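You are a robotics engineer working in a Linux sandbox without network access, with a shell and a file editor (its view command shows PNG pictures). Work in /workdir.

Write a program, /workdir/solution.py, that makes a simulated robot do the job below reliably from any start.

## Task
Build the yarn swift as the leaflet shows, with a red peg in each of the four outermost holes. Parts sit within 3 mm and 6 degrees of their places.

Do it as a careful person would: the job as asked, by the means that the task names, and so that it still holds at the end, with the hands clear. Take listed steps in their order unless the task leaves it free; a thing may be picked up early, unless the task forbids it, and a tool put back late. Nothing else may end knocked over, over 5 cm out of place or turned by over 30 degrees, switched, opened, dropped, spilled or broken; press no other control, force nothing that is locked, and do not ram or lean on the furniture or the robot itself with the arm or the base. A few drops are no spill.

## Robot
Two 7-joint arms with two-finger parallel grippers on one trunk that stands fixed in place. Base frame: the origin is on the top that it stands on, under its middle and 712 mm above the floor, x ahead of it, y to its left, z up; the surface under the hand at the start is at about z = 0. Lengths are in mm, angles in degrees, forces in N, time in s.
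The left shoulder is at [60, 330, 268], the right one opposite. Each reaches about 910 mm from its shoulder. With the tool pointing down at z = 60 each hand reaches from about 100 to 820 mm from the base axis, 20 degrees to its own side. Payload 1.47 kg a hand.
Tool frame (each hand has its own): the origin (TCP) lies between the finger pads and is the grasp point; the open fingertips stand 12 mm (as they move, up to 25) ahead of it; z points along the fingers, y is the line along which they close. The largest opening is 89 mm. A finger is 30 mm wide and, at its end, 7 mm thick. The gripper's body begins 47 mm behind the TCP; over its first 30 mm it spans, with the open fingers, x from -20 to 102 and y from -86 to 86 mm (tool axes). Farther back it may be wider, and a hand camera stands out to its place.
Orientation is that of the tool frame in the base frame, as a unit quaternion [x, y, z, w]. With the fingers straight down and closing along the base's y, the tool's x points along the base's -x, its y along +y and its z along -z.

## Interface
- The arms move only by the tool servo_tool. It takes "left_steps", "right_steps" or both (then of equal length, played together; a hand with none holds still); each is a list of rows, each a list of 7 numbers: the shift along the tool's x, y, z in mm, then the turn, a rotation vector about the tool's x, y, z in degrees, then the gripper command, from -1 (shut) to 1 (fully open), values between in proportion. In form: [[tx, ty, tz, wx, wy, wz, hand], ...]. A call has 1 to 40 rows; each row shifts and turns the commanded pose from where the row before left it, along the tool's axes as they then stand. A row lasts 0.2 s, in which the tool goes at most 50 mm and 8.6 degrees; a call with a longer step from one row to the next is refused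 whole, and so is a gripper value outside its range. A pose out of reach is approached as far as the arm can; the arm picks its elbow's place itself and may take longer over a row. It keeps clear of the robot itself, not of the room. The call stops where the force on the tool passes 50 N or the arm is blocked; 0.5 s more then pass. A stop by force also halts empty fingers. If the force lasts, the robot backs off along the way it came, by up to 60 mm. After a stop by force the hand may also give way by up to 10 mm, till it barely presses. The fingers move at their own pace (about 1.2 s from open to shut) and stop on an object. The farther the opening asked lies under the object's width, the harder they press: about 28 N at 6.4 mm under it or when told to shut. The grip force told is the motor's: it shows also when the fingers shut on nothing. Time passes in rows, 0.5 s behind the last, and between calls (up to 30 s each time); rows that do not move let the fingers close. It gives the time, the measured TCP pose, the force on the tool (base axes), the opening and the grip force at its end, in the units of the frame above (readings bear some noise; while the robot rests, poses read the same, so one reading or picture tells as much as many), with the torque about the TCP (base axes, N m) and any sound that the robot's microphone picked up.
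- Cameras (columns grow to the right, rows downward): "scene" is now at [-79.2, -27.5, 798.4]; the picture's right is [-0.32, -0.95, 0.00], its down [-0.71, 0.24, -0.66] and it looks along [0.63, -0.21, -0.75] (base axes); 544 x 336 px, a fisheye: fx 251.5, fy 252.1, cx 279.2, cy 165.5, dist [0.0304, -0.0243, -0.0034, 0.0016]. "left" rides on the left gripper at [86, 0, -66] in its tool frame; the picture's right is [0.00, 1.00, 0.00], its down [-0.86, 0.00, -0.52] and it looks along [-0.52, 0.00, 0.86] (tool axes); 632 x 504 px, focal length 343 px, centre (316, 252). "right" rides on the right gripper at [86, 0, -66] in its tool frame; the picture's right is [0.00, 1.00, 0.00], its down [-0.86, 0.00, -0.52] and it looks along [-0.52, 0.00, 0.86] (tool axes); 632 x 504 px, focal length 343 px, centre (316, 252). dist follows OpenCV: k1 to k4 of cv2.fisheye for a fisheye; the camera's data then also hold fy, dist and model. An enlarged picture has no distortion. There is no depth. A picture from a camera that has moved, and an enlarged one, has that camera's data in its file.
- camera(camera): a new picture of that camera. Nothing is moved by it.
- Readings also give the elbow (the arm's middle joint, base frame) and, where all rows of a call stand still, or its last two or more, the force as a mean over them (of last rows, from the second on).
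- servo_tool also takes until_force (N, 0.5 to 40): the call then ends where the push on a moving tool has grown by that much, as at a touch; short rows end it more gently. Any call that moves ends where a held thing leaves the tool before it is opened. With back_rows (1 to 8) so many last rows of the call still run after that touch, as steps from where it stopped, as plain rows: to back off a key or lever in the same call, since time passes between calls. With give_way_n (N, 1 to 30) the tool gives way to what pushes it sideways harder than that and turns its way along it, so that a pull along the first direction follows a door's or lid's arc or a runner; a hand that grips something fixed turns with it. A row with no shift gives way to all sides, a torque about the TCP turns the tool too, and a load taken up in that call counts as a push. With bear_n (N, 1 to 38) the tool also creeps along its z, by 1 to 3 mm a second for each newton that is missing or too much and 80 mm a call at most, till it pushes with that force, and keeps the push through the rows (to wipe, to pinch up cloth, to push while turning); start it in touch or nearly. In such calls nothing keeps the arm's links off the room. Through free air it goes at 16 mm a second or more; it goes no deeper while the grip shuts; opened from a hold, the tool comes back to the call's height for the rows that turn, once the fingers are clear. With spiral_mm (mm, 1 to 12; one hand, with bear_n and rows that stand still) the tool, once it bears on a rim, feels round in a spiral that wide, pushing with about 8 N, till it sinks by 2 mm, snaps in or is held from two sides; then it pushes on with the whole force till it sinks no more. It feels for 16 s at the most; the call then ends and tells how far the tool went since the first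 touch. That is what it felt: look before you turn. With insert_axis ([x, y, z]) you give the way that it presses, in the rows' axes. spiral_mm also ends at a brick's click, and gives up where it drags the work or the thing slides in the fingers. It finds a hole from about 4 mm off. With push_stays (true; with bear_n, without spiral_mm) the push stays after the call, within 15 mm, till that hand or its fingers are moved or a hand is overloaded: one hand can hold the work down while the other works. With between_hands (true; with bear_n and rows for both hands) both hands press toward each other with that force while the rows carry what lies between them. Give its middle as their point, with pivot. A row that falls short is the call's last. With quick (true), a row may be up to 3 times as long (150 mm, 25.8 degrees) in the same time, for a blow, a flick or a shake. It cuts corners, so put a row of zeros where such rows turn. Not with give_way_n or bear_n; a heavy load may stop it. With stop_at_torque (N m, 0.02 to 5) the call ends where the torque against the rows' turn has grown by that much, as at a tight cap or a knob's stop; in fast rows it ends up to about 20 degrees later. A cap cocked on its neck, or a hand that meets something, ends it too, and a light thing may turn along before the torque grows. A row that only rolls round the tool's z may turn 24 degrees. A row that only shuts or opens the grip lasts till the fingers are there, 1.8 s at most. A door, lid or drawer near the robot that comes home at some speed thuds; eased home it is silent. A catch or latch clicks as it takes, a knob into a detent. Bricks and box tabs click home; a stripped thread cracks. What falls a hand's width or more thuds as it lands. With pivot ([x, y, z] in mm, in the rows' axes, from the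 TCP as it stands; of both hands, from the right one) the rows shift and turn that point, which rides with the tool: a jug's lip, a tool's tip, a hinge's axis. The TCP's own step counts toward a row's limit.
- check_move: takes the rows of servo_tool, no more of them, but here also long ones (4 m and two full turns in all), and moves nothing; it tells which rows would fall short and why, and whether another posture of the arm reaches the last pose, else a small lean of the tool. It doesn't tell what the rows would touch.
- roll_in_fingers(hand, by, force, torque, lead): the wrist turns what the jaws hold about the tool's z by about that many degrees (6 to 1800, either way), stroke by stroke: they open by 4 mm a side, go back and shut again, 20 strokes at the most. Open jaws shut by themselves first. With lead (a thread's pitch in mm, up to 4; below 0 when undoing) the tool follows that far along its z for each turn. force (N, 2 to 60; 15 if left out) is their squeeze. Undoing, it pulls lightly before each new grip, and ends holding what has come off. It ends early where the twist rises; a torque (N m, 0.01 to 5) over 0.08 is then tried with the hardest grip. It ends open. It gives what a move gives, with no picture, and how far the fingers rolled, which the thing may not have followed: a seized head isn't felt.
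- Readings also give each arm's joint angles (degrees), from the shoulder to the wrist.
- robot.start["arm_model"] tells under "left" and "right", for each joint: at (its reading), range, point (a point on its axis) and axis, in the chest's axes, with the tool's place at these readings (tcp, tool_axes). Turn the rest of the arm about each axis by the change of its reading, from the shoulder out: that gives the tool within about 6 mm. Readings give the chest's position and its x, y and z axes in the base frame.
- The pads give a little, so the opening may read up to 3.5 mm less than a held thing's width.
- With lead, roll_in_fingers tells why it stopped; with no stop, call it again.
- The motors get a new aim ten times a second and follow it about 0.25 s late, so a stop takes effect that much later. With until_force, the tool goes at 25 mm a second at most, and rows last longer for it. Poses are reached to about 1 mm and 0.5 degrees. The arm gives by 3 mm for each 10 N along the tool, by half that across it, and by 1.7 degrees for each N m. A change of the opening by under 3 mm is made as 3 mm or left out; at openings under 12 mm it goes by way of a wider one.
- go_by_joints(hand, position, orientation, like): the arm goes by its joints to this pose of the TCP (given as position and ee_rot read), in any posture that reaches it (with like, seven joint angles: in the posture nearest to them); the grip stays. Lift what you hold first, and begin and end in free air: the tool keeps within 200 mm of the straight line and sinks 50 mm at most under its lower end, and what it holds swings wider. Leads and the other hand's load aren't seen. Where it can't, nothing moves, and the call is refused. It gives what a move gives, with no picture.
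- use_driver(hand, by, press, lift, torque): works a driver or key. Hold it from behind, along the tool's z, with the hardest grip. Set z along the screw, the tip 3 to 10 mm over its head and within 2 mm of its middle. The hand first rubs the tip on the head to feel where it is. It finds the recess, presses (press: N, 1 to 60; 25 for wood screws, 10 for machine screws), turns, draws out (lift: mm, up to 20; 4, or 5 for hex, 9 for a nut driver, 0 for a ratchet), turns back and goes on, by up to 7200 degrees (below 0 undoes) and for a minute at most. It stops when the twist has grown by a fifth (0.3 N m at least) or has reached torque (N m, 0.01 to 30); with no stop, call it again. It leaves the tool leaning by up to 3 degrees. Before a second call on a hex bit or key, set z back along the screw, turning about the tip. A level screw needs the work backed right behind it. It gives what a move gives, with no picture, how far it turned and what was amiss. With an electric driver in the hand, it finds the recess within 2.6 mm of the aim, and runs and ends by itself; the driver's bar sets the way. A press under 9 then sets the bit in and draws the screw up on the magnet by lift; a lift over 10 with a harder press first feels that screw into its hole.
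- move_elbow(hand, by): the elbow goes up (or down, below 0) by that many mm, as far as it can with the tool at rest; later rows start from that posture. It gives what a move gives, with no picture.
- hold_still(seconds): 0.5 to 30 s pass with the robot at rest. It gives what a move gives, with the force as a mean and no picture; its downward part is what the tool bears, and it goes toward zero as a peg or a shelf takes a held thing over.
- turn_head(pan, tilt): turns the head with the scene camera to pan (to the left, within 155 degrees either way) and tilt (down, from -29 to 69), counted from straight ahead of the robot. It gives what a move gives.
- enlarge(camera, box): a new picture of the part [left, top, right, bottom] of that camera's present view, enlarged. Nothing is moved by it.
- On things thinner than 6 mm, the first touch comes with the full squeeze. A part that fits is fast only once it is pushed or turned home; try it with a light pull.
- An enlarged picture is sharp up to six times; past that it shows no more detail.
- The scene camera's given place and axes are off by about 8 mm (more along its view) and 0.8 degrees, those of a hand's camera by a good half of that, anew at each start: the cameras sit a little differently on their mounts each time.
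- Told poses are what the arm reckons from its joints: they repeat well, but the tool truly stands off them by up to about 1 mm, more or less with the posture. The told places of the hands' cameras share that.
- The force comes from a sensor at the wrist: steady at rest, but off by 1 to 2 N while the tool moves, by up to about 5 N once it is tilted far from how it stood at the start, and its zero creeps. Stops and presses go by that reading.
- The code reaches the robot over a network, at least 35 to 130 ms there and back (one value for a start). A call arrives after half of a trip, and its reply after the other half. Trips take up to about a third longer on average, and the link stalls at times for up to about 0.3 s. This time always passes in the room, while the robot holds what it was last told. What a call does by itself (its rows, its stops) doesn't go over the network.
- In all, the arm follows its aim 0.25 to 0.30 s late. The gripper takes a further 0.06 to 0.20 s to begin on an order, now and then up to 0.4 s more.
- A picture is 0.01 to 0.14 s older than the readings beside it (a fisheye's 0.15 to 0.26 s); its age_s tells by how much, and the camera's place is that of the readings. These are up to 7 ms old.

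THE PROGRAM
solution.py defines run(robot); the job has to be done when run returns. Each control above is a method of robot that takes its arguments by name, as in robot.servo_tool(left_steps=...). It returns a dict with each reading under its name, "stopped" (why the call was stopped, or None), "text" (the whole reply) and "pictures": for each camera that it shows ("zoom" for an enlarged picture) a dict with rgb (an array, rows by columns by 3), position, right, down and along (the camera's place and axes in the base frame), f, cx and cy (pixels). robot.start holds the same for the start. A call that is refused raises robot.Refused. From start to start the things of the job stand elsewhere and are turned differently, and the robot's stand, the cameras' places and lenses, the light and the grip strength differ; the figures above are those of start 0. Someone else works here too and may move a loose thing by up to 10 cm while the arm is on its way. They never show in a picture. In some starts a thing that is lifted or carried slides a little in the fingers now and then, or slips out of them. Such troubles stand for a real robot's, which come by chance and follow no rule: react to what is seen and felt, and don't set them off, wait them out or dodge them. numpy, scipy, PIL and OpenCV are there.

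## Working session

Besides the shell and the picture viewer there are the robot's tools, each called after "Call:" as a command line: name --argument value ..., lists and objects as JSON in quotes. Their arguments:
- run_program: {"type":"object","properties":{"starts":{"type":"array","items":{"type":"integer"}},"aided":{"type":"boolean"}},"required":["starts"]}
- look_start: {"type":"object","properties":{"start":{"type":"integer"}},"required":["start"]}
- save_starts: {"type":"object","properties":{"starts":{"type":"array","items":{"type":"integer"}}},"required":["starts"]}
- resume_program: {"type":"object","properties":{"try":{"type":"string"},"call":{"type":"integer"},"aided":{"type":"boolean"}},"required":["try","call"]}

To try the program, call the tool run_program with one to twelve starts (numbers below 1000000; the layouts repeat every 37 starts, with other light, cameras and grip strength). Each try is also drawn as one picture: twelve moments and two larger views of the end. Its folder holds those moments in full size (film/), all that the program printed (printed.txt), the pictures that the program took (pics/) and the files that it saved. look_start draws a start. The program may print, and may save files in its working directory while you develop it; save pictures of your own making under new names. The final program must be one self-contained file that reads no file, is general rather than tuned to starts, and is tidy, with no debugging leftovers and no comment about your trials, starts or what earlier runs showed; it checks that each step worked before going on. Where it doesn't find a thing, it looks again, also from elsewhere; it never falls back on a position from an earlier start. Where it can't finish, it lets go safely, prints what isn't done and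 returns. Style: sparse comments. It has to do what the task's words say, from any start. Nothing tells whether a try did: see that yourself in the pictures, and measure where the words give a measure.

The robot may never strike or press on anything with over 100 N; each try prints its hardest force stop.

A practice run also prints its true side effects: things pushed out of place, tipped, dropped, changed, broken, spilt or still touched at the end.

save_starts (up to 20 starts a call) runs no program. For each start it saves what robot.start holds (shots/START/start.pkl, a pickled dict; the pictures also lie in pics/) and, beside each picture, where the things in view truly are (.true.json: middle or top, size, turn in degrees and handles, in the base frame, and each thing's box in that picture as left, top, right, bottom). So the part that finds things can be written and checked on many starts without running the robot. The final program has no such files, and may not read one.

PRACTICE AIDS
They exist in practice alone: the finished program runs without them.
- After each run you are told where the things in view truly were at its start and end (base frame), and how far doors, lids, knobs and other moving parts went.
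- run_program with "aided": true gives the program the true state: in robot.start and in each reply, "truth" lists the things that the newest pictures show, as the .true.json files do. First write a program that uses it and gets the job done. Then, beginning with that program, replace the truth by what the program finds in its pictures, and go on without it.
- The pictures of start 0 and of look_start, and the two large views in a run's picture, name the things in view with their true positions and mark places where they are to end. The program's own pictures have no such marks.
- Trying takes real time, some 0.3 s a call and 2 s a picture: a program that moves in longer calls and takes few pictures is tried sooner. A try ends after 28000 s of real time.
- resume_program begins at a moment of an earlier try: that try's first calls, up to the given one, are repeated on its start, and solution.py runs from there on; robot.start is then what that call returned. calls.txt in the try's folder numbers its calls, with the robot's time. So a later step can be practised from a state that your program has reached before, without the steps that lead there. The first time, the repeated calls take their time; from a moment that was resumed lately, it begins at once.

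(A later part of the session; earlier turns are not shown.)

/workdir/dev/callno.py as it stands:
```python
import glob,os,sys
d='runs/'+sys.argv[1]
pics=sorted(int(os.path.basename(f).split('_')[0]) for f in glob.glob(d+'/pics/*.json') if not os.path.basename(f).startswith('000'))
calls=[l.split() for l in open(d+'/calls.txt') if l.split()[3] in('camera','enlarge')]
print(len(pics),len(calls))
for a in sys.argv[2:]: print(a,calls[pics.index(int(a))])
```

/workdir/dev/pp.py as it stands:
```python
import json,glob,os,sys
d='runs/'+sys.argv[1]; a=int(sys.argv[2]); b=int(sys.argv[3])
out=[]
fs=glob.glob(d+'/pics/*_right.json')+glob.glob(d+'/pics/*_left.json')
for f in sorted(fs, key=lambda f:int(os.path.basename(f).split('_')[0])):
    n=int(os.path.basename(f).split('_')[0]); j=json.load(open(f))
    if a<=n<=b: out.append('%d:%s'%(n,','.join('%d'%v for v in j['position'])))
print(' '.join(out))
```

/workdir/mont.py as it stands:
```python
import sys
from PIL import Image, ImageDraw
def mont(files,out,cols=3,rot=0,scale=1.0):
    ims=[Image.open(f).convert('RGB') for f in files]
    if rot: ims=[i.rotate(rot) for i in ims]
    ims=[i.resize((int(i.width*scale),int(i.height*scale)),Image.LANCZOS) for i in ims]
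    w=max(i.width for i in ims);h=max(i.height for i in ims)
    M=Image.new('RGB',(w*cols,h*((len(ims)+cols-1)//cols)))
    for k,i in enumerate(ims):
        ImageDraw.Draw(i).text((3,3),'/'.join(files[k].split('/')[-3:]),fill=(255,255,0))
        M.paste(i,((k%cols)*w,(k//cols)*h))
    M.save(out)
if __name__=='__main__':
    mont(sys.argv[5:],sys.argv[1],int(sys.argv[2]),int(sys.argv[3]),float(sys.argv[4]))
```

```bash
cd /workdir && P=runs/078_start151/pics; python dev/pp.py 078_start151 1040 1130;  python dev/pp.py 078_start151 1300 1385; python mont.py /tmp/m.png 3 0 0.65 $P/1143_right.png $P/1146_right.png $P/1156_right.png $P/553_zoom.png $P/607_zoom.png $P/1167_zoom.png
```

```text
1040:467,-19,394 1043:466,-240,397 1046:467,-461,395 1049:467,-681,396 1054:340,-230,175 1057:356,-231,140 1062:372,-229,148 1066:64,-51,138 1070:64,-50,113 1073:64,-51,110 1076:64,-50,110 1079:65,-50,108 1083:65,-50,168 1089:467,11,394 1092:467,-229,395 1095:466,-471,395 1098:467,-711,396
1314:340,-790,396 1317:334,-542,395 1320:286,-269,394 1323:210,-52,397 1326:189,155,395 1335:341,85,396 1338:330,-166,395 1341:268,-436,395 1344:203,-645,395 1347:187,-854,395 1350:351,-290,264 1354:344,-413,265 1358:464,-540,266 1362:395,-639,265 1366:352,-294,265 1370:342,-417,265 1374:352,-295,266 1379:341,-416,265
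```

View /tmp/m.png

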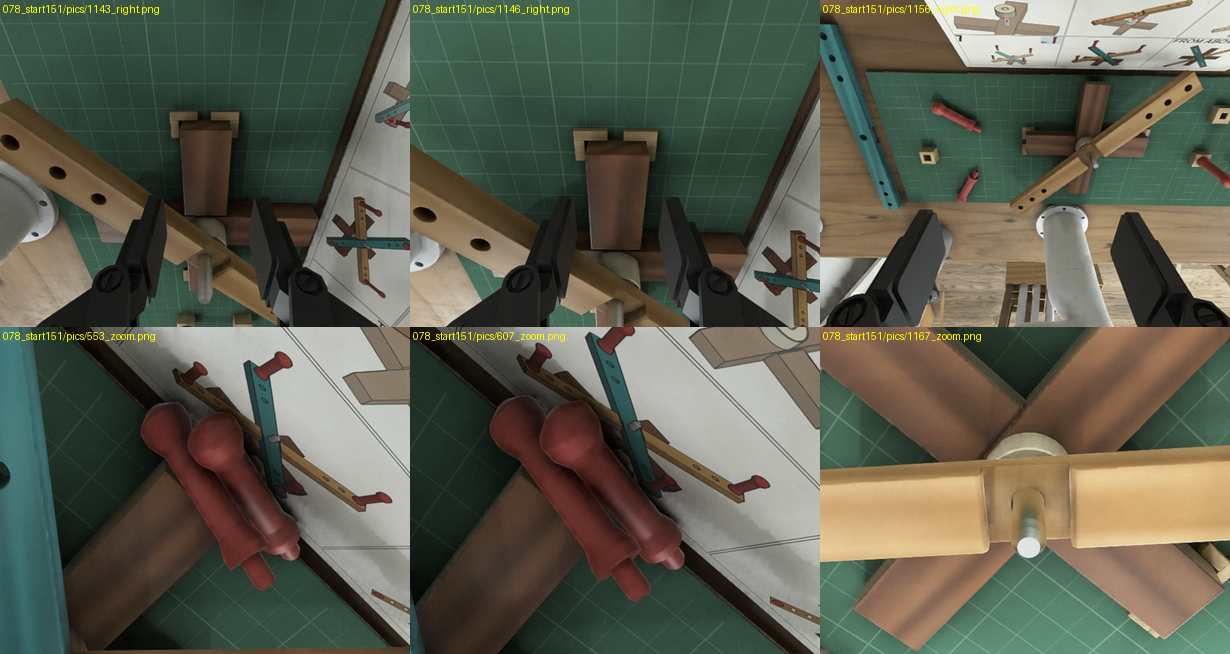

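```bash
cd /workdir && P=runs/078_start151/pics; python dev/pp.py 078_start151 640 1040 | tr ' ' '\n' | awk -F'[:,]' '{printf "%s ", ($4>380? $1"S": $0)}'; echo; python dev/callno.py 078_start151 1098 1143; sed -n 1085,1135p runs/078_start151/calls.txt | awk '{printf "%s:%s:%s ", $1,$2,substr($4,1,5)}'; cat dev/t_127.py | head -40
```

```text
641S 645S 648S 651S 654S 657S 662S 665S 668S 671S 674S 678S 681S 684S 687S 690:448,-317,265 694:434,-437,265 698:449,-323,266 702:433,-443,265 707:451,-337,265 711:429,-458,266 717:242,-162,255 720:244,-161,214 726:244,-162,220 730:328,-650,172 733:326,-652,148 736:326,-652,129 740:326,-652,189 748:375,-265,224 751:376,-264,185 756:375,-265,210 760:413,-764,124 763:412,-766,98 766:412,-767,93 770:412,-766,152 776S 779S 782S 785S 791:372,-442,224 794:372,-441,185 799:372,-442,220 803:415,65,121 806:413,66,98 809:414,66,93 813:414,65,151 819S 822S 825S 828S 834:415,65,174 837:413,65,133 842:413,64,122 846:373,-439,221 849:374,-438,194 852:375,-438,143 855:374,-438,144 859:373,-437,202 866:413,-766,172 869:413,-766,133 874:413,-767,122 879:372,-260,221 882:375,-261,195 885:376,-262,144 888:375,-260,144 892:374,-260,203 899:413,-283,196 902:415,-282,156 907:399,-256,199 911:342,-90,149 914:342,-91,123 917:342,-91,124 920:343,-90,118 924:342,-90,178 936S 939S 942S 945S 949S 952S 955S 958S 969:447,-303,266 974:435,-425,266 980:374,-261,224 983:375,-261,184 988:375,-263,209 992:417,65,124 995:426,65,91 998:427,66,91 1001:426,66,90 1004:425,65,85 1008:425,65,145 1014S 1017S 1020S 1023S 1029:356,-251,202 1032:368,-255,164 1040S 
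526 526
1098 ['1041', '1396.5', 's', 'camera']
1143 ['1086', '1419.7', 's', 'camera']
1085:1419.6:servo 1086:1419.7:camer 1087:1419.7:enlar 1088:1422.6:servo 1089:1422.6:camer 1090:1422.7:enlar 1091:1425.3:servo 1092:1426.3:move_ 1093:1427.9:servo 1094:1428.0:check 1095:1432.0:servo 1096:1432.1:camer 1097:1432.1:check 1098:1435.0:servo 1099:1435.0:camer 1100:1435.1:check 1101:1437.7:servo 1102:1437.7:camer 1103:1437.8:check 1104:1440.6:servo 1105:1440.7:camer 1106:1443.9:check 1107:1447.9:servo 1108:1448.0:camer 1109:1448.0:enlar 1110:1448.1:check 1111:1452.1:servo 1112:1452.2:camer 1113:1452.2:enlar 1114:1452.4:check 1115:1455.8:servo 1116:1455.8:camer 1117:1455.9:enlar 1118:1456.0:check 1119:1460.0:servo 1120:1460.0:camer 1121:1460.1:enlar 1122:1463.2:servo 1123:1463.3:check 1124:1463.4:check 1125:1463.5:check 1126:1463.5:check 1127:1463.6:check 1128:1463.7:check 1129:1463.7:check 1130:1463.8:check 1131:1463.8:check 1132:1467.5:servo 1133:1467.5:camer 1134:1467.6:check 1135:1470.4:servo 

def run(robot):
    import os
    rng = np.random.default_rng(int.from_bytes(os.urandom(4), 'big'))
    r = robot.hold_still(seconds=0.5)
    arm = Arm(robot, 'right', dict(r)); arm.grip_command = -1
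    home = arm.pose.copy(); out = unit(np.array([-1., -1, 0]))
    def zig(start, end):
        drops = arm.pose[2, 3] - home[2, 3] - np.linspace(start, end, max(5, int(abs(end - start) / 0.3)))
        left = np.arange(len(drops))[::-1]
        sways = np.minimum(1.6, 0.35 * left) * (-1) ** left
        return arm.move([shift(*s * out - d * UP) @ arm.pose for s, d in zip(sways, drops)], 1.5, touch=5)
    def state():
        T = robot.camera(camera='scene')['truth']
        far = [t for t in T if t['name'] == 'swift peg' and t['centre'][0] > 200 and t['centre'][1] > -520]
        teal = [t for t in T if t['name'] == 'teal swift arm'][0]
        return (int(far[0]['centre'][2]) if far else 0), '%d,%d/%d/%d' % (*teal['centre'][:2], teal['yaw'], teal['tilt'])
    log = []
    for k in range(6):
        zig(-2.2, -10.2); a = state()
        zig(-10.2, -3.2); b = state()
        log.append('%d %s > %d' % (*a, b[0]))
        if min(a[0], b[0]) < 90: break
        arm.move([lifted(home, 5), shift(*rng.normal(0, .25, 2)) @ home], 4, touch=8)
    print(' | '.join(log))
```

```bash
cd /workdir && cmp solution.py dev/final_078.py && echo same && wc solution.py && ls && ls src && ls -d tries/* 2>/dev/null | tail -5
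```

```text
same
 2018 11599 96309 solution.py
build.py
dev
ev.sh
gr.sh
lg.sh
mont.py
pics
runs
shots
solution.py
src
src_bak1
src_bak10
src_bak11
src_bak12
src_bak13
src_bak14
src_bak15
src_bak2
src_bak3
src_bak4
src_bak5
src_bak6
src_bak7
src_bak8
src_bak9
start0
tab.py
a_geometry.py
b_shapes.py
c_vision.py
d_search.py
e_arm.py
f_bench.py
g_handle.py
h_job.py
z_run.py
```

```bash
cd /workdir && cmp solution.py dev/final_078.py && echo same && ls runs | tail -30 && wc -l src/*.py
```

```text
same
074_start143
075_start143
076_start143
077_start143
078_start149
078_start150
078_start151
078_start152
078_start153
078_start154
078_start155
078_start156
078_start157
078_start158
078_start159
078_start160
079_start151
080_start137
081_start137
082_start137
083_start137
084_start137
085_start137
086_start137
087_start137
088_start137
089_start137
090_start151
091_start137
092_start127
  133 src/a_geometry.py
  170 src/b_shapes.py
  176 src/c_vision.py
  173 src/d_search.py
  201 src/e_arm.py
  444 src/f_bench.py
  540 src/g_handle.py
  189 src/h_job.py
   14 src/z_run.py
 2040 total
```

```bash
cd /workdir && cat src/h_job.py src/z_run.py
```

```text
# ---------------------------------------------------------------- the job

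class Job(Handler):
    def open_seats(self):
        """The seats that are to be filled next.

        The teal arm gets both its pegs first. A lone peg would tip an end that rests low.
        """
        done, pegs = self.steps_done(), self.stands[0].pose[:3, 3]
        if done < len(self.stack):
            return [self.stack[done]]
        holes = [hole for hole in self.holes if not self.is_filled(hole)]
        holes = [hole for hole in holes if hole.base is holes[-1].base]
        firm = [hole for hole in holes if hole.base.pose[2, 0] * hole.offset[0, 3] > -TEAL_ROCK / 2]
        return sorted(firm or holes, key=lambda hole: -norm(hole.pose[:3, 3] - pegs))

    def room_for(self, seat):
        """The space that has to be free for a seat; for a bar, down to the mat."""
        pose = seat.pose if seat.base is self.foot or self.steps_done() > 3 else (
            self.stack[3].pose @ seat.offset)
        l, w, h = seat.shape.half
        return box((-l, l), (-w, w), (-h + 8 if seat.shape.is_round else -60, 100)).moved(pose)

    def free_stands(self, part):
        return [stand for stand in self.stands if stand.shape is part.shape
                and not any(stand.is_near(other) for other in self.parts if other is not self.held)]

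    def free_spots(self, part):
        """Seats where a part can lie out of the way with the same side up, the best first."""
        shape, up = part.shape, part.pose[2, :3]
        if shape in PINS and is_upright(part.pose):
            return self.free_stands(part)
        if shape.is_round:
            rest = turn(y=0 if is_upright(part.pose) else 90)
        else:
            rest = turn(x=90 * round(heading(up[::-1]) / 90))
        body = apply(rest, shape.body)
        places = np.array([shift(x, y) @ turn(z=yaw) for x in range(-110, 111, 22)
                           for y in range(-520, 521, 26) for yaw in range(0, 360, 30)])
        points = apply(places, body[::len(body) // 50 | 1])
        over_mat = (np.abs(points[..., :2]) < (150, 390)).all(-1).mean(1)
        places[:, 2, 3] = MAT_TOP * (over_mat > 0) - body[:, 2].min()
        poses = self.board @ places @ rest
        points = apply(poses, shape.body[::len(body) // 50 | 1])
        taken = self.obstacles(part) + [self.room_for(seat) for seat in self.stack]
        room = np.min([solid.distance(points).min(1) for solid in taken], 0)
        reach = norm(poses[:, :3, 3] - self.arm.base)
        scores = (np.minimum(room, 70 if shape.is_round else 45)
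                  - norm(poses[:, :3, 3] - part.centre) / 25
                  - np.maximum(0, np.maximum(240 - reach, reach - 600)) / 2)
        scores[(room < 10) | (over_mat > 0) & (over_mat < 0.8)] = -np.inf
        spots = []
        while len(spots) < 16 and np.isfinite(scores.max()):
            best = scores.argmax()
            spots.append(Seat(shape, None, poses[best]))
            scores[norm(points - points[best]).max(1) < 50] = -np.inf
        return spots

    def set_aside(self, part):
        note('set aside', part.name)  #D
        return self.transfer(part, self.free_spots(part))

    def clear_round(self, solids, margin, but):
        """Sets aside a loose part that lies within the margin of the solids, if there is one."""
        return any(self.set_aside(other) for other in self.loose_parts()
                   if other is not but and other.pose is not None
                   and not self.is_mounted(other)
                   and not is_clear([other.pose], other.shape.body, solids, margin))

    def uncover(self, part):
        """Takes off the pegs and the arms to get at a part that was seen under them before."""
        def is_under(pose):
            room = [self.room_for(seat) for seat in self.stack[3:]]
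            return pose[2, 3] < 48 and not is_clear([pose], part.shape.body, room, 90)

        bars = self.built_parts()[4:6]
        seen = any(shape is part.shape and is_under(pose) for shape, pose in self.false_finds)
        if not (bars and seen and self.undoings < 2 and (part.pose is None or is_under(part.pose))):
            return False
        print(f"Taking the arms off again to get at a {part.name}")
        self.undoings += 1
        self.setbacks, self.false_finds = 0, []
        if all(map(self.set_aside, sum(sorted(map(self.pegs_in, bars), key=len), []))):
            while bars and self.set_aside(bars.pop()):
                self.take_stock(self.survey())
                if part.pose is not None and (self.set_aside(part) or self.drag(part)):
                    break
        return True

    def hunt(self, part):
        """Looks for a part from other sides, and beyond the ends of the board."""
        for x, spin, span in ((115, None, 600), (-10, 75, 450), (-10, -75, 450), (115, None, 250)):
            self.take_stock(self.survey(x, spin, span))
            if part.pose is not None:
                return True
        self.hunted_in_vain.append(part)
        return False

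    def fill(self, seats):
        """Does one thing toward filling one of the seats; tells whether there was any to do."""
        def urgency(part):
            if part.pose is None:
                return 4 if part in self.hunted_in_vain else -1
            return (2 * (not any(seat.is_near(part) for seat in seats))
                    + any(stand.is_near(part) for stand in self.stands))

        self.ease_shoulder()
        wanted = [part for part in self.loose_parts() if part.shape is seats[0].shape]
        for part in sorted(wanted, key=urgency):
            note('=====', part.name)  #D
            if part.pose is None:
                is_first_hunt = part not in self.hunted_in_vain
                return self.hunt(part) or self.uncover(part) or is_first_hunt
            room = [self.room_for(seats[0])]
            if (self.clear_round(room, 4, part)
                    or self.transfer(part, seats)
                    or self.turn_over(part) and (self.transfer(part, seats) or self.set_aside(part))
                    or self.clear_round(part.solids, 40, part)
                    or self.clear_round(room, 30, part)
                    or self.set_aside(part)
                    or self.drag(part)
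                    or self.uncover(part)):
                return True
            if not self.doubt(part.shape, part.pose):
                self.forget(part)
                return True
        return False

    def set_down(self):
        """Puts the held part back in a stand or on a free spot."""
        self.close_look(None, apply(self.arm.pose, self.in_hand[:3, 3]))
        part, grip = self.held, inv(self.in_hand)
        for _, seat in sorted(self.puts(grip, self.free_spots(part)), key=lambda put: put[0])[:60]:
            if self.has_room(part, seat, grip, self.width) and self.carry(seat):
                return self.insert(seat)

    def free_hand(self):
        """Lets go of whatever is held, gently, and takes the hand up."""
        arm = self.arm
        with suppress(Trouble):
            self.dismiss_helper()
        with suppress(Trouble):
            if self.is_holding():
                self.set_down()
        with suppress(Trouble):
            if self.is_holding():
                arm.move([lifted(arm.pose, 25 - arm.pose[2, 3])], stride=4, touch=3)
        self.held = None
        if arm.grip_command == -1:
            arm.set_fingers(arm.opening + 12)
        for _ in range(2):
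            with suppress(Trouble):
                arm.move([lifted(arm.pose, max(0, 220 - arm.pose[2, 3]))], stride=20)
                arm.raise_elbow()
                return

    def look_again(self):
        for x in (115, 80, 20):
            self.free_hand()
            with suppress(Trouble):
                return self.take_stock(self.survey(x))
        raise Trouble("the board can't be looked over")

    def build(self):
        """Works until a fresh look shows all seats filled, or nothing more can be tried."""
        fresh, built = True, 0
        for _ in range(70):
            seats = self.open_seats()
            before, built = built, len(self.built_parts())
            self.setbacks = 0 if built > before else self.setbacks + 1
            if self.setbacks > 14:
                break
            try:
                if seats and self.fill(seats):
                    fresh = False
                    continue
                if fresh:
                    return
            except Trouble as trouble:
                print(f"Looking again: {trouble}")
                note('TROUBLE', trouble)  #D
            self.look_again()
            fresh = True
        raise Trouble("too many attempts have failed")

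    def undone(self):
        return [part.name for part in self.loose_parts()] if self.parts else ["all parts"]


def run(robot):
    job = Job(robot)
    try:
        job.start()
        job.build()
        missing = job.undone()
    except (Trouble, robot.Refused) as trouble:
        print(f"Stopped: {trouble}")
        if job.parts:
            job.free_hand()
        missing = job.undone() + ["the last check"]
    print(f"Not done: {', '.join(missing)}." if missing else "The yarn swift is built.")
```

```bash
cd /workdir && cat src/f_bench.py
```

```text
# ---------------------------------------------------------------- the bench

FAINT, ENOUGH, SURE = 0.45, 0.58, 0.78  # shares of a shape's edges that the pictures bear out


class Part:
    def __init__(self, name, shape, pose=None):
        self.name, self.shape, self.pose = name, shape, pose

    @property
    def solids(self):
        return [] if self.pose is None else [s.moved(self.pose) for s in self.shape.solids]

    @property
    def centre(self):
        return self.pose[:3, 3]


def level(pose):
    return shift(*pose[:3, 3]) @ turn(z=heading(pose[:, 0]))


class Seat:
    """A place for a part: on which other part, how placed on that, and how far it slides in."""

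    def __init__(self, shape, base, offset, depth=0, beside=()):
        self.shape, self.base, self.offset, self.depth = shape, base, offset, depth
        self.beside = list(beside)

    def turned(self, symmetry):
        return Seat(self.shape, self.base, self.offset @ symmetry, self.depth, self.beside)

    @property
    def pose(self):
        if self.base is None:
            return self.offset
        if self.base.pose is None:
            return None
        pose = level(self.base.pose) @ self.offset
        return lifted(pose, (self.base.pose @ self.offset - pose)[2, 3])

    def is_near(self, part, across=8.0, along=100.0, tilt=20.0):
        if part.shape is not self.shape or part.pose is None or self.pose is None:
            return False
        off = inv(self.pose if self.base is None else self.base.pose @ self.offset) @ part.pose
        upright = abs(off[2, 2]) if self.shape is COLLAR else off[2, 2]
        return norm(off[:2, 3]) < across and abs(off[2, 3]) < along \
            and upright > np.cos(np.radians(tilt))

    def holds(self, part):
        along = 4.0 if self.shape is PEG else 2.5
        tilt = 8.0 if self.shape is TEAL_ARM else 5.0  # a single peg may tip it
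        return self.is_near(part, 4.5, along, tilt) and (self.shape.is_round or abs(
            wrap(heading(part.pose[:, 0]) - heading(self.pose[:, 0]), 180)) < 20)

    def leaning(self):
        """Poses of a pin that stands askew here."""
        tip = shift(z=self.shape.half[2])
        return [self.pose @ inv(tip) @ shift(z=tilt / 3) @ turn(z=way) @ turn(x=tilt) @ tip
                for tilt in range(6, 40, 4) for way in range(0, 360, 10)]


def loose_play(shape):
    """How far a searched pose may be off, in mm and degrees."""
    return 3, 3, 2, 3, 3, 0 if shape.is_round else 2


def is_green(tones):
    return (tones[..., 0] < -0.13) & (tones[..., 1] < -0.05) & (tones[..., 1] > -0.4)


def table_grid(pitch):
    x, y = np.meshgrid(np.arange(0, 520, pitch), np.arange(-1000, 1000, pitch))
    return np.stack([x, y, np.full(x.shape, MAT_TOP)], -1)


def largest_patch(mask):
    mask = cv2.morphologyEx(mask.astype(np.uint8), cv2.MORPH_OPEN, np.ones((3, 3)))
    count, labels = cv2.connectedComponents(cv2.dilate(mask, np.ones((15, 15))))
    return (labels == np.bincount(labels.ravel(), mask.ravel(), count).argmax()) & (mask > 0)


def mat_from_head(robot):
    """Roughly where the green mat lies."""
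    grid = table_grid(5)
    for pan in (0, -35, 35):
        robot.turn_head(pan=pan, tilt=62)
        robot.hold_still(seconds=0.5)
        picture = robot.camera(camera="scene")["pictures"]["scene"]
        axes = np.array([picture[k] for k in ("right", "down", "along")])
        rays = (grid - picture["position"]) @ axes.T
        off_axis = np.arctan2(norm(rays[..., :2]), rays[..., 2])[..., None]
        pixels = unit(rays[..., :2]) * off_axis * picture["f"] + (picture["cx"], picture["cy"])
        rgb = cv2.blur(np.asarray(picture["rgb"], np.float32), (3, 3))
        mat = largest_patch(is_green(log_tones(cv2.remap(rgb, np.float32(pixels), None,
                                                         cv2.INTER_LINEAR))))
        if mat.sum() > 800:
            return grid[mat]
    raise Trouble("the green mat is not in sight")


def mat_in_views(views):
    """The pose that covers most green, and the share of the mat that is seen green there."""
    grid, found = table_grid(4), []
    for yaw in range(-10, 11):
        turned = shift(265) @ turn(z=yaw) @ shift(-265)
        green = np.zeros(grid.shape[:2], bool)
        for view in views:
            pixels = np.float32(view.project(apply(turned, grid)))
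            green |= is_green(cv2.remap(view.tones, pixels, None, cv2.INTER_NEAREST))
        share = cv2.blur(cv2.blur(np.float32(green), (71, 191)), (5, 5))
        centre = apply(turned, grid.reshape(-1, 3)[share.argmax()])
        found.append((shift(*centre[:2]) @ turn(z=yaw), share.max()))
    return max(found, key=lambda result: result[1])


class Bench:
    """What is known of the things on the table, and the means to look at them and move there."""

    def __init__(self, robot):
        self.robot, self.arm, self.held = robot, None, None
        self.parts, self.stack, self.holes = [], [], []
        self.helping = []  # the other hand's solids, while it is over the mat
        self.false_finds, self.hunted_in_vain = [], []
        self.setbacks = self.undoings = 0

    def start(self):
        readings = dict(self.robot.start)
        arms = [Arm(self.robot, name, readings) for name in ("left", "right")]
        patch = mat_from_head(self.robot)
        side = np.sign(patch[:, 1].mean())
        self.arm, self.idle = arms if side > 0 else arms[::-1]
        inner_end = side * np.percentile(side * patch[:, 1], 0.5)
        self.board = shift(np.percentile(patch[:, 0], 99) - 138, inner_end + side * 380)
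        note('head', self.board[:3, 3])  #D
        self.park_idle_arm(-side)
        self.furnish()
        self.arm.move([lifted(self.arm.pose, max(0, 330 - self.arm.pose[2, 3]))])
        for _ in range(3):
            views = self.survey()
            self.board, share = mat_in_views(views)
            note('mat', untwist(self.board), share)  #D
            self.furnish()
            if share > 0.65 and self.calibrate(views):
                break
        else:
            raise Trouble("the board could not be measured")
        tones = np.vstack([view.tones[is_green(view.tones)] for view in views])
        self.tint = np.median(tones, 0)
        self.list_parts()
        self.take_stock(views)

    def list_parts(self):
        self.foot = foot = Part("bottom foot", BOTTOM_FOOT, self.board @ JIG)
        self.spindle = Part("spindle", SPINDLE, self.board @ SPINDLE_STAND)
        plain, teal = Part("plain arm", PLAIN_ARM), Part("teal arm", TEAL_ARM)
        self.parts = [foot, Part("cross foot", CROSS_FOOT), self.spindle, Part("collar", COLLAR),
                      plain, teal] + [Part("peg", PEG, self.board @ at) for at in PEG_STANDS]
        self.stack = [Seat(CROSS_FOOT, foot, turn(z=90), 24),
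                      Seat(SPINDLE, foot, shift(z=36), 20),
                      Seat(COLLAR, foot, shift(z=23), 68),
                      Seat(PLAIN_ARM, foot, shift(z=ARM_HEIGHT) @ turn(z=45), 46),
                      Seat(TEAL_ARM, plain, turn(z=90), 46)]
        self.holes = [Seat(PEG, bar, shift(side * PEG_HOLES[-1], 0, 40), 15)
                      for bar in (plain, teal) for side in (-1, 1)]

    def park_idle_arm(self, side):
        idle = self.idle
        outward = np.clip(side * (self.board[1, 3] - idle.base[1]) + 720, 0, 250)
        away = idle.to_polar(idle.pose)
        away[1], away[2] = min(away[1], 480), max(away[2], 300)
        away = idle.from_polar(away)
        azimuth = side * np.degrees(np.arcsin(outward / 300))
        self.parked = idle.from_polar((azimuth, 300, 330, 0, 0, 0))
        idle.move([away] + idle.sweep(away, self.parked)[::2])

    def furnish(self):
        """The things that stay put: table and mat, stands, leaflet, walls, the robot itself."""
        def on_board(solids):
            return [solid.moved(self.board) for solid in solids]

        self.ground = [box((-1500, 1500), (-1500, 1500), (-200, 0))]
        self.ground += on_board([box((-140, 140), (-380, 380), (-100, MAT_TOP))])
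        self.stands = [Seat(PEG, None, self.board @ at, 15) for at in PEG_STANDS]
        self.stands.append(Seat(SPINDLE, None, self.board @ SPINDLE_STAND, 22))
        self.blocks = on_board(
            [Solid(shift(*stand[:2, 3], 14), (12, 12, 8)) for stand in PEG_STANDS] +
            [Solid(shift(*SPINDLE_STAND[:2, 3], 17), (13, 13, 11))] +
            [box((-6, 46), (s * 98, s * 117), (6, 16)) for s in (-1, 1)])
        leaflet = [box((0, 40), (-213, 213), (-20, 40)), box((-4, 12), (-213, 213), (60, 304))]
        self.fixtures = on_board([solid.moved(shift(149) @ turn(y=28)) for solid in leaflet])
        self.leaflet_edge = self.fixtures[0]
        self.fixtures += [post(-15, 0, 50, (0, 90)), post(-25, 0, 50, (90, 800))]
        self.keep_out = on_board([box((270, 600), (-1500, 1500), (170, 900)),
                                  box((370, 600), (-1500, 1500), (0, 900)),
                                  box((240, 600), (-212, 212), (0, 120)),
                                  box((-600, 600), (890, 1200), (0, 900))])
        self.keep_out.append(post(-10, 0, 61, (0, 95)))
        for x, y, _ in (self.arm.base, self.idle.base):
            self.fixtures += [post(x, y, 63, (0, 12)), post(x, y, 47, (0, 330)),
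                              box((x - 150, x), (y - 35, y + 35), (0, 80))]
            self.keep_out += [post(x, y, 69, (0, 330)),
                              box((x - 150, x + 80), (y - 35, y + 35), (34, 90))]
        if self.idle.pose[2, 3] < 400:
            self.keep_out.append(box((-300, 105), (-90, 90), (-500, 15)).moved(self.idle.pose))

    def things(self, *but):
        return self.blocks + [s for part in self.parts if part not in but for s in part.solids]

    def hiding(self, *but):
        return self.things(*but) + self.fixtures + self.helping

    def obstacles(self, *but):
        return self.things(*but) + self.fixtures + self.keep_out

    def routes(self, start, end, points, solids, floor=0.0):
        """Ways up, round the arm's base and down again, the lowest first."""
        lowest = max(start[2, 3], floor)
        rooms = [solid.distance(apply(start, points)).min() for solid in solids]
        untouched = [solid for solid, room in zip(solids, rooms) if room > 0]
        solids = [solid.grown(min(0, room - 3)) if solid in self.keep_out else solid
                  for solid, room in zip(solids, rooms)]
        for margin, rise in itertools.product((15, 7), (0, 20, 45, 75, 110, 160, 220)):
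            a = lifted(start, lowest + rise - start[2, 3])
            b = lifted(end, max(0, lowest + rise - end[2, 3]))
            if not (is_clear(column(start, a[2, 3] - start[2, 3]), points, untouched, 0.0)
                    and is_clear(column(end, b[2, 3] - end[2, 3]), points, solids, 1.0)):
                continue
            for lag, bulge in itertools.product((0, 35, -35), (0, 40, -40, 90, -90, -170)):
                sweep = self.arm.sweep(a, b, bulge, lag)
                steps = np.arange(len(sweep))
                margins = np.minimum(margin, 2 + 5 * np.minimum(steps, steps[::-1]))
                if is_clear(sweep, points, solids + self.ground, margins) and (
                        bulge == lag == 0 or np.isfinite(max(map(self.arm.strain, sweep[1:-1])))):
                    yield sweep[::2] + [end]

    def free_routes(self, end, opening):
        start = self.arm.pose
        floor = 200 if norm(start[:2, 3] - end[:2, 3]) > 60 else 0
        return self.routes(start, end, hand_points(opening), self.obstacles() + self.helping, floor)

    def travel(self, routes, onward, stride):
        """Takes the first route that the arm can follow and go on from; tells if there is one."""
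        for path in itertools.islice(routes, 8):
            if self.arm.can_follow(path, onward):
                self.arm.move(path, stride)
                return True
        note('no way')  #D
        return False

    def go(self, end):
        return (np.isfinite(self.arm.strain(end))
                and self.travel(self.free_routes(end, self.arm.opening), [], 45))

    def ease_shoulder(self):
        """Unwinds a shoulder that heads for its stops, from where the upper arm stands upright."""
        arm, azimuth = self.arm, -55 * np.sign(self.arm.base[1])
        if abs(arm.joints[2]) > 55 and self.go(arm.from_polar((azimuth, 480, 330, 0, 0, 0))):
            arm.raise_elbow()
            note('unwind', arm.joints)  #D
            for radius in (440, 380):
                arm.unwind(azimuth, radius, 330)
            note('unwound', arm.joints)  #D

    def survey(self, x=115, spin=None, span=330):
        """Views from above along the board; with a spin, from the side."""
        self.ease_shoulder()
        spots = [apply(self.board, (x, y, 330)) for y in np.linspace(-span, span, 3 + span // 200)]
        if self.arm.pose[1, 3] > self.board[1, 3]:
            spots.reverse()
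        self.arm.set_fingers(89)
        views = [self.arm.look() for spot in spots
                 if self.go(tool_pose(spot, heading(spot - self.arm.base) + spin if spin else 0))]
        if not views:
            raise Trouble("the hand can't get to where it sees the board")
        return views

    def calibrate(self, far_views):
        """Finds the camera's mount error and the board from the mat's outline and grid."""
        near_views, error = [], self.arm.mount_error
        for y, spin in ((60, 110), (0, 0), (-60, -110)):
            spot = apply(self.board, (40, y, 200))
            if self.go(tool_pose(spot, heading(spot - self.arm.base) + spin)):
                if not spin:
                    self.arm.raise_elbow()
                near_views.append(self.arm.look())
        all_views = far_views + near_views
        outline = [(MAT_EDGE, np.eye(4)), (BOTTOM_FOOT, JIG)] + [(PEG, p) for p in PEG_STANDS]

        def refine(guess, views, shapes, reaches, sigma=(4, 4, 8, 0.5, 0.5, 0.5, 1, 1, 0, 0, 0, 1)):
            def layout(x):
                error[:] = (guess + x)[:6]
                board = self.board @ twist((guess + x)[6:])
                return [(view, shape, board @ at, ()) for view in views for shape, at in shapes]
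            return guess + adjust(layout, sigma, reaches)

        for ahead in (0, -12, 12) if near_views[1:] else ():
            # Seen from all round, the mount error cancels out in the board's mean place.
            x = ahead * np.eye(12)[6]
            x = np.mean([refine(x, [view], outline, (25, 10, 4), (0,) * 6 + (10, 10, 6, 0, 0, 1))
                         for view in near_views], 0)
            x[8] = 0
            x = refine(x, all_views, outline, (16, 8, 4, 1.5))
            x = refine(x, all_views, [(MAT_GRID, np.eye(4))], (1.5, 1.5))
            board = self.board @ twist(x[6:])
            grid, foot = np.transpose([[support([(view, MAT_GRID, board, ())]),
                                        support([(view, BOTTOM_FOOT, board @ JIG, ())])]
                                       for view in near_views])
            rim = support([(view, MAT_EDGE, board, ()) for view in all_views])
            note('cal', x, untwist(board), grid, foot, '%.2f' % rim)  #D
            if grid.min() > 0.3 and rim > 0.3 and np.median(foot) > FAINT:
                self.board = board
                self.furnish()
                return True
        return False

    def follow_board(self, views):
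        """The board lies loose: if it was pushed, all that is on it is looked for further on."""
        board, others = self.board, self.hiding()
        for shape, reaches in ((MAT_EDGE, (20, 8, 3, 1)), (MAT_GRID, (1.5, 1.5))):
            share, motion = fit([(shape, board, others)], views, board, (6, 6, 0, 0, 0, 1), reaches)
            board = motion @ board
        note('board', '%.2f' % share, moved(self.board, board))  #D
        if share > 0.35:
            for part in self.parts:
                if part.pose is not None:
                    part.pose = board @ inv(self.board) @ part.pose
            self.board = board
            self.furnish()

    def fits(self, part, guesses, views, sigma=None, pivot=None):
        """The support and the pose found near each guess, the best first."""
        shape, others = part.shape, self.hiding(part)
        sigma = sigma or ((3, 3, 1.5, 1.5, 1.5, 0) if shape.is_round else (3, 3, 1.5, 0.7, 1, 2))
        found = []
        for guess in guesses:
            share, motion = fit([(shape, guess, others)], views,
                                guess if pivot is None else pivot, sigma)
            found.append((share, motion @ guess))
        return sorted(found, key=lambda result: -result[0])

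    def locate(self, part, guesses, views, sigma=None, pivot=None, least=ENOUGH):
        """Takes the pose near the guesses that the views bear out best; gives its support, or 0."""
        for share, pose in self.fits(part, guesses, views, sigma, pivot)[:1]:
            note('locate' if share > least else 'MISS', part.name, [v.id for v in views], len(guesses), '%.2f' % share, moved(guesses[0] if part.pose is None else part.pose, pose), truth(part, pose))  #D
            if share > least:
                part.pose = pose
                return share
        return 0.0

    def track(self, part, views):
        return part.pose is not None and self.locate(part, [part.pose], views)

    def inspect(self, part, guess, far_views):
        """Looks from near by, if the hand gets there, whether a part lies as guessed."""
        arm, centre, views = self.arm, guess[:3, 3], []
        offset = (centre - arm.base) * (1, 1, 0)
        x, y, _ = arm.base + unit(offset) * np.clip(norm(offset), 220, 620)
        for aside, spin in itertools.product((0, 100), (45, -45, 0, 110, -110)):
            spot = np.array([min(x + aside, self.board[0, 3] + 115), y, 200])
            if len(views) < 2 and self.go(tool_pose(spot, heading(spot - arm.base) + spin)):
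                views.append(arm.zoom(arm.look(), centre, part.shape.half.max() + 25))
        return self.locate(part, [guess, guess @ turn(x=180)], views or far_views,
                           loose_play(part.shape), least=0.68)

    def find(self, part, views):
        """Searches the views for a part: first where it belongs, then however it may lie."""
        shape = part.shape
        seats = [seat for seat in self.stack + self.holes + self.stands
                 if seat.shape is shape and seat.pose is not None
                 and not any(map(seat.is_near, self.parts))]
        yaws = range(-15, 16, 3) if shape is PLAIN_ARM else (0,)
        if self.locate(part, [seat.pose @ turn(z=yaw) for seat in seats for yaw in yaws], views):
            return
        twins = [solid for other in self.parts if other.shape.colour == shape.colour
                 for solid in other.solids]
        evidence = [Evidence(view, shape.colour, self.tint, self.things(), self.fixtures + twins)
                    for view in views]
        corners = np.array([(-90, -650), (600, 650)]) + (0, self.board[1, 3])
        guesses = search(shape, evidence, lying(shape, evidence, *corners))
        if shape is PEG:
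            guesses += search(shape, evidence, [pose for seat in seats for pose in seat.leaning()])
        if shape is not COLLAR:
            guesses += [guess @ turn(x=180) for guess in guesses]
        if shape is SPINDLE:
            guesses += search_by_top(shape, evidence, *corners)
        bearers = self.hiding() + self.ground
        found = [(share, pose) for share, pose in self.fits(part, guesses, views, loose_play(shape))
                 if share > 0.35 and not is_clear([pose], shape.body, bearers, 8)
                 and is_clear([pose], np.zeros((1, 3)), self.keep_out, -10)]
        for _ in range(min(3, len(found))):
            share, pose = max(((share - self.doubt(shape, pose), pose) for share, pose in found),
                              key=lambda result: result[0])
            note('find', part.name, len(guesses), '%.2f' % share, truth(part, pose))  #D
            if share > SURE and shape is not SPINDLE:
                part.pose = pose
            if part.pose is not None or share < 0.2 or self.inspect(part, pose, views):
                return
            self.false_finds.append((shape, pose))

    def doubt(self, shape, pose):
        return 0.3 * any(other is shape and norm(place[:3, 3] - pose[:3, 3]) < 8
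                         for other, place in self.false_finds)

    def forget(self, part):
        self.false_finds.append((part.shape, part.pose))
        part.pose = None

    def is_mounted(self, part):
        """Whether a part is on the hub, or stands in a hole or a stand, however badly."""
        return norm((part.centre - self.foot.centre)[:2]) < 8 or any(
            seat.is_near(part, 30, 20, 42) for seat in self.holes + self.stands)

    def is_filled(self, seat):
        return any(seat.holds(part) for part in self.parts if part is not self.held)

    def steps_done(self):
        return max((n for n, seat in enumerate(self.stack, 1) if self.is_filled(seat)), default=0)

    def built_parts(self):
        pegs = [part for part in self.parts
                if part is not self.held and any(hole.holds(part) for hole in self.holes)]
        return self.parts[:self.steps_done() + 1] + pegs

    def pegs_in(self, bar):
        return [peg for peg in self.built_parts()[6:]
                if abs(apply(inv(bar.pose), peg.centre)[1]) < 30]

    def loose_parts(self):
        built = self.built_parts()
        return [part for part in self.parts if part not in built]

    def take_stock(self, views):
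        """Measures all parts anew. Those built in under the arms may be hidden, but can't leave."""
        self.follow_board(views)
        done = self.steps_done()
        captive = self.parts[:min(done + 1, 4)] if done else []
        lost = [part for part in self.parts if not self.track(part, views) and part not in captive]
        for part in lost:
            part.pose = None
        for part in lost:
            self.find(part, views)
```

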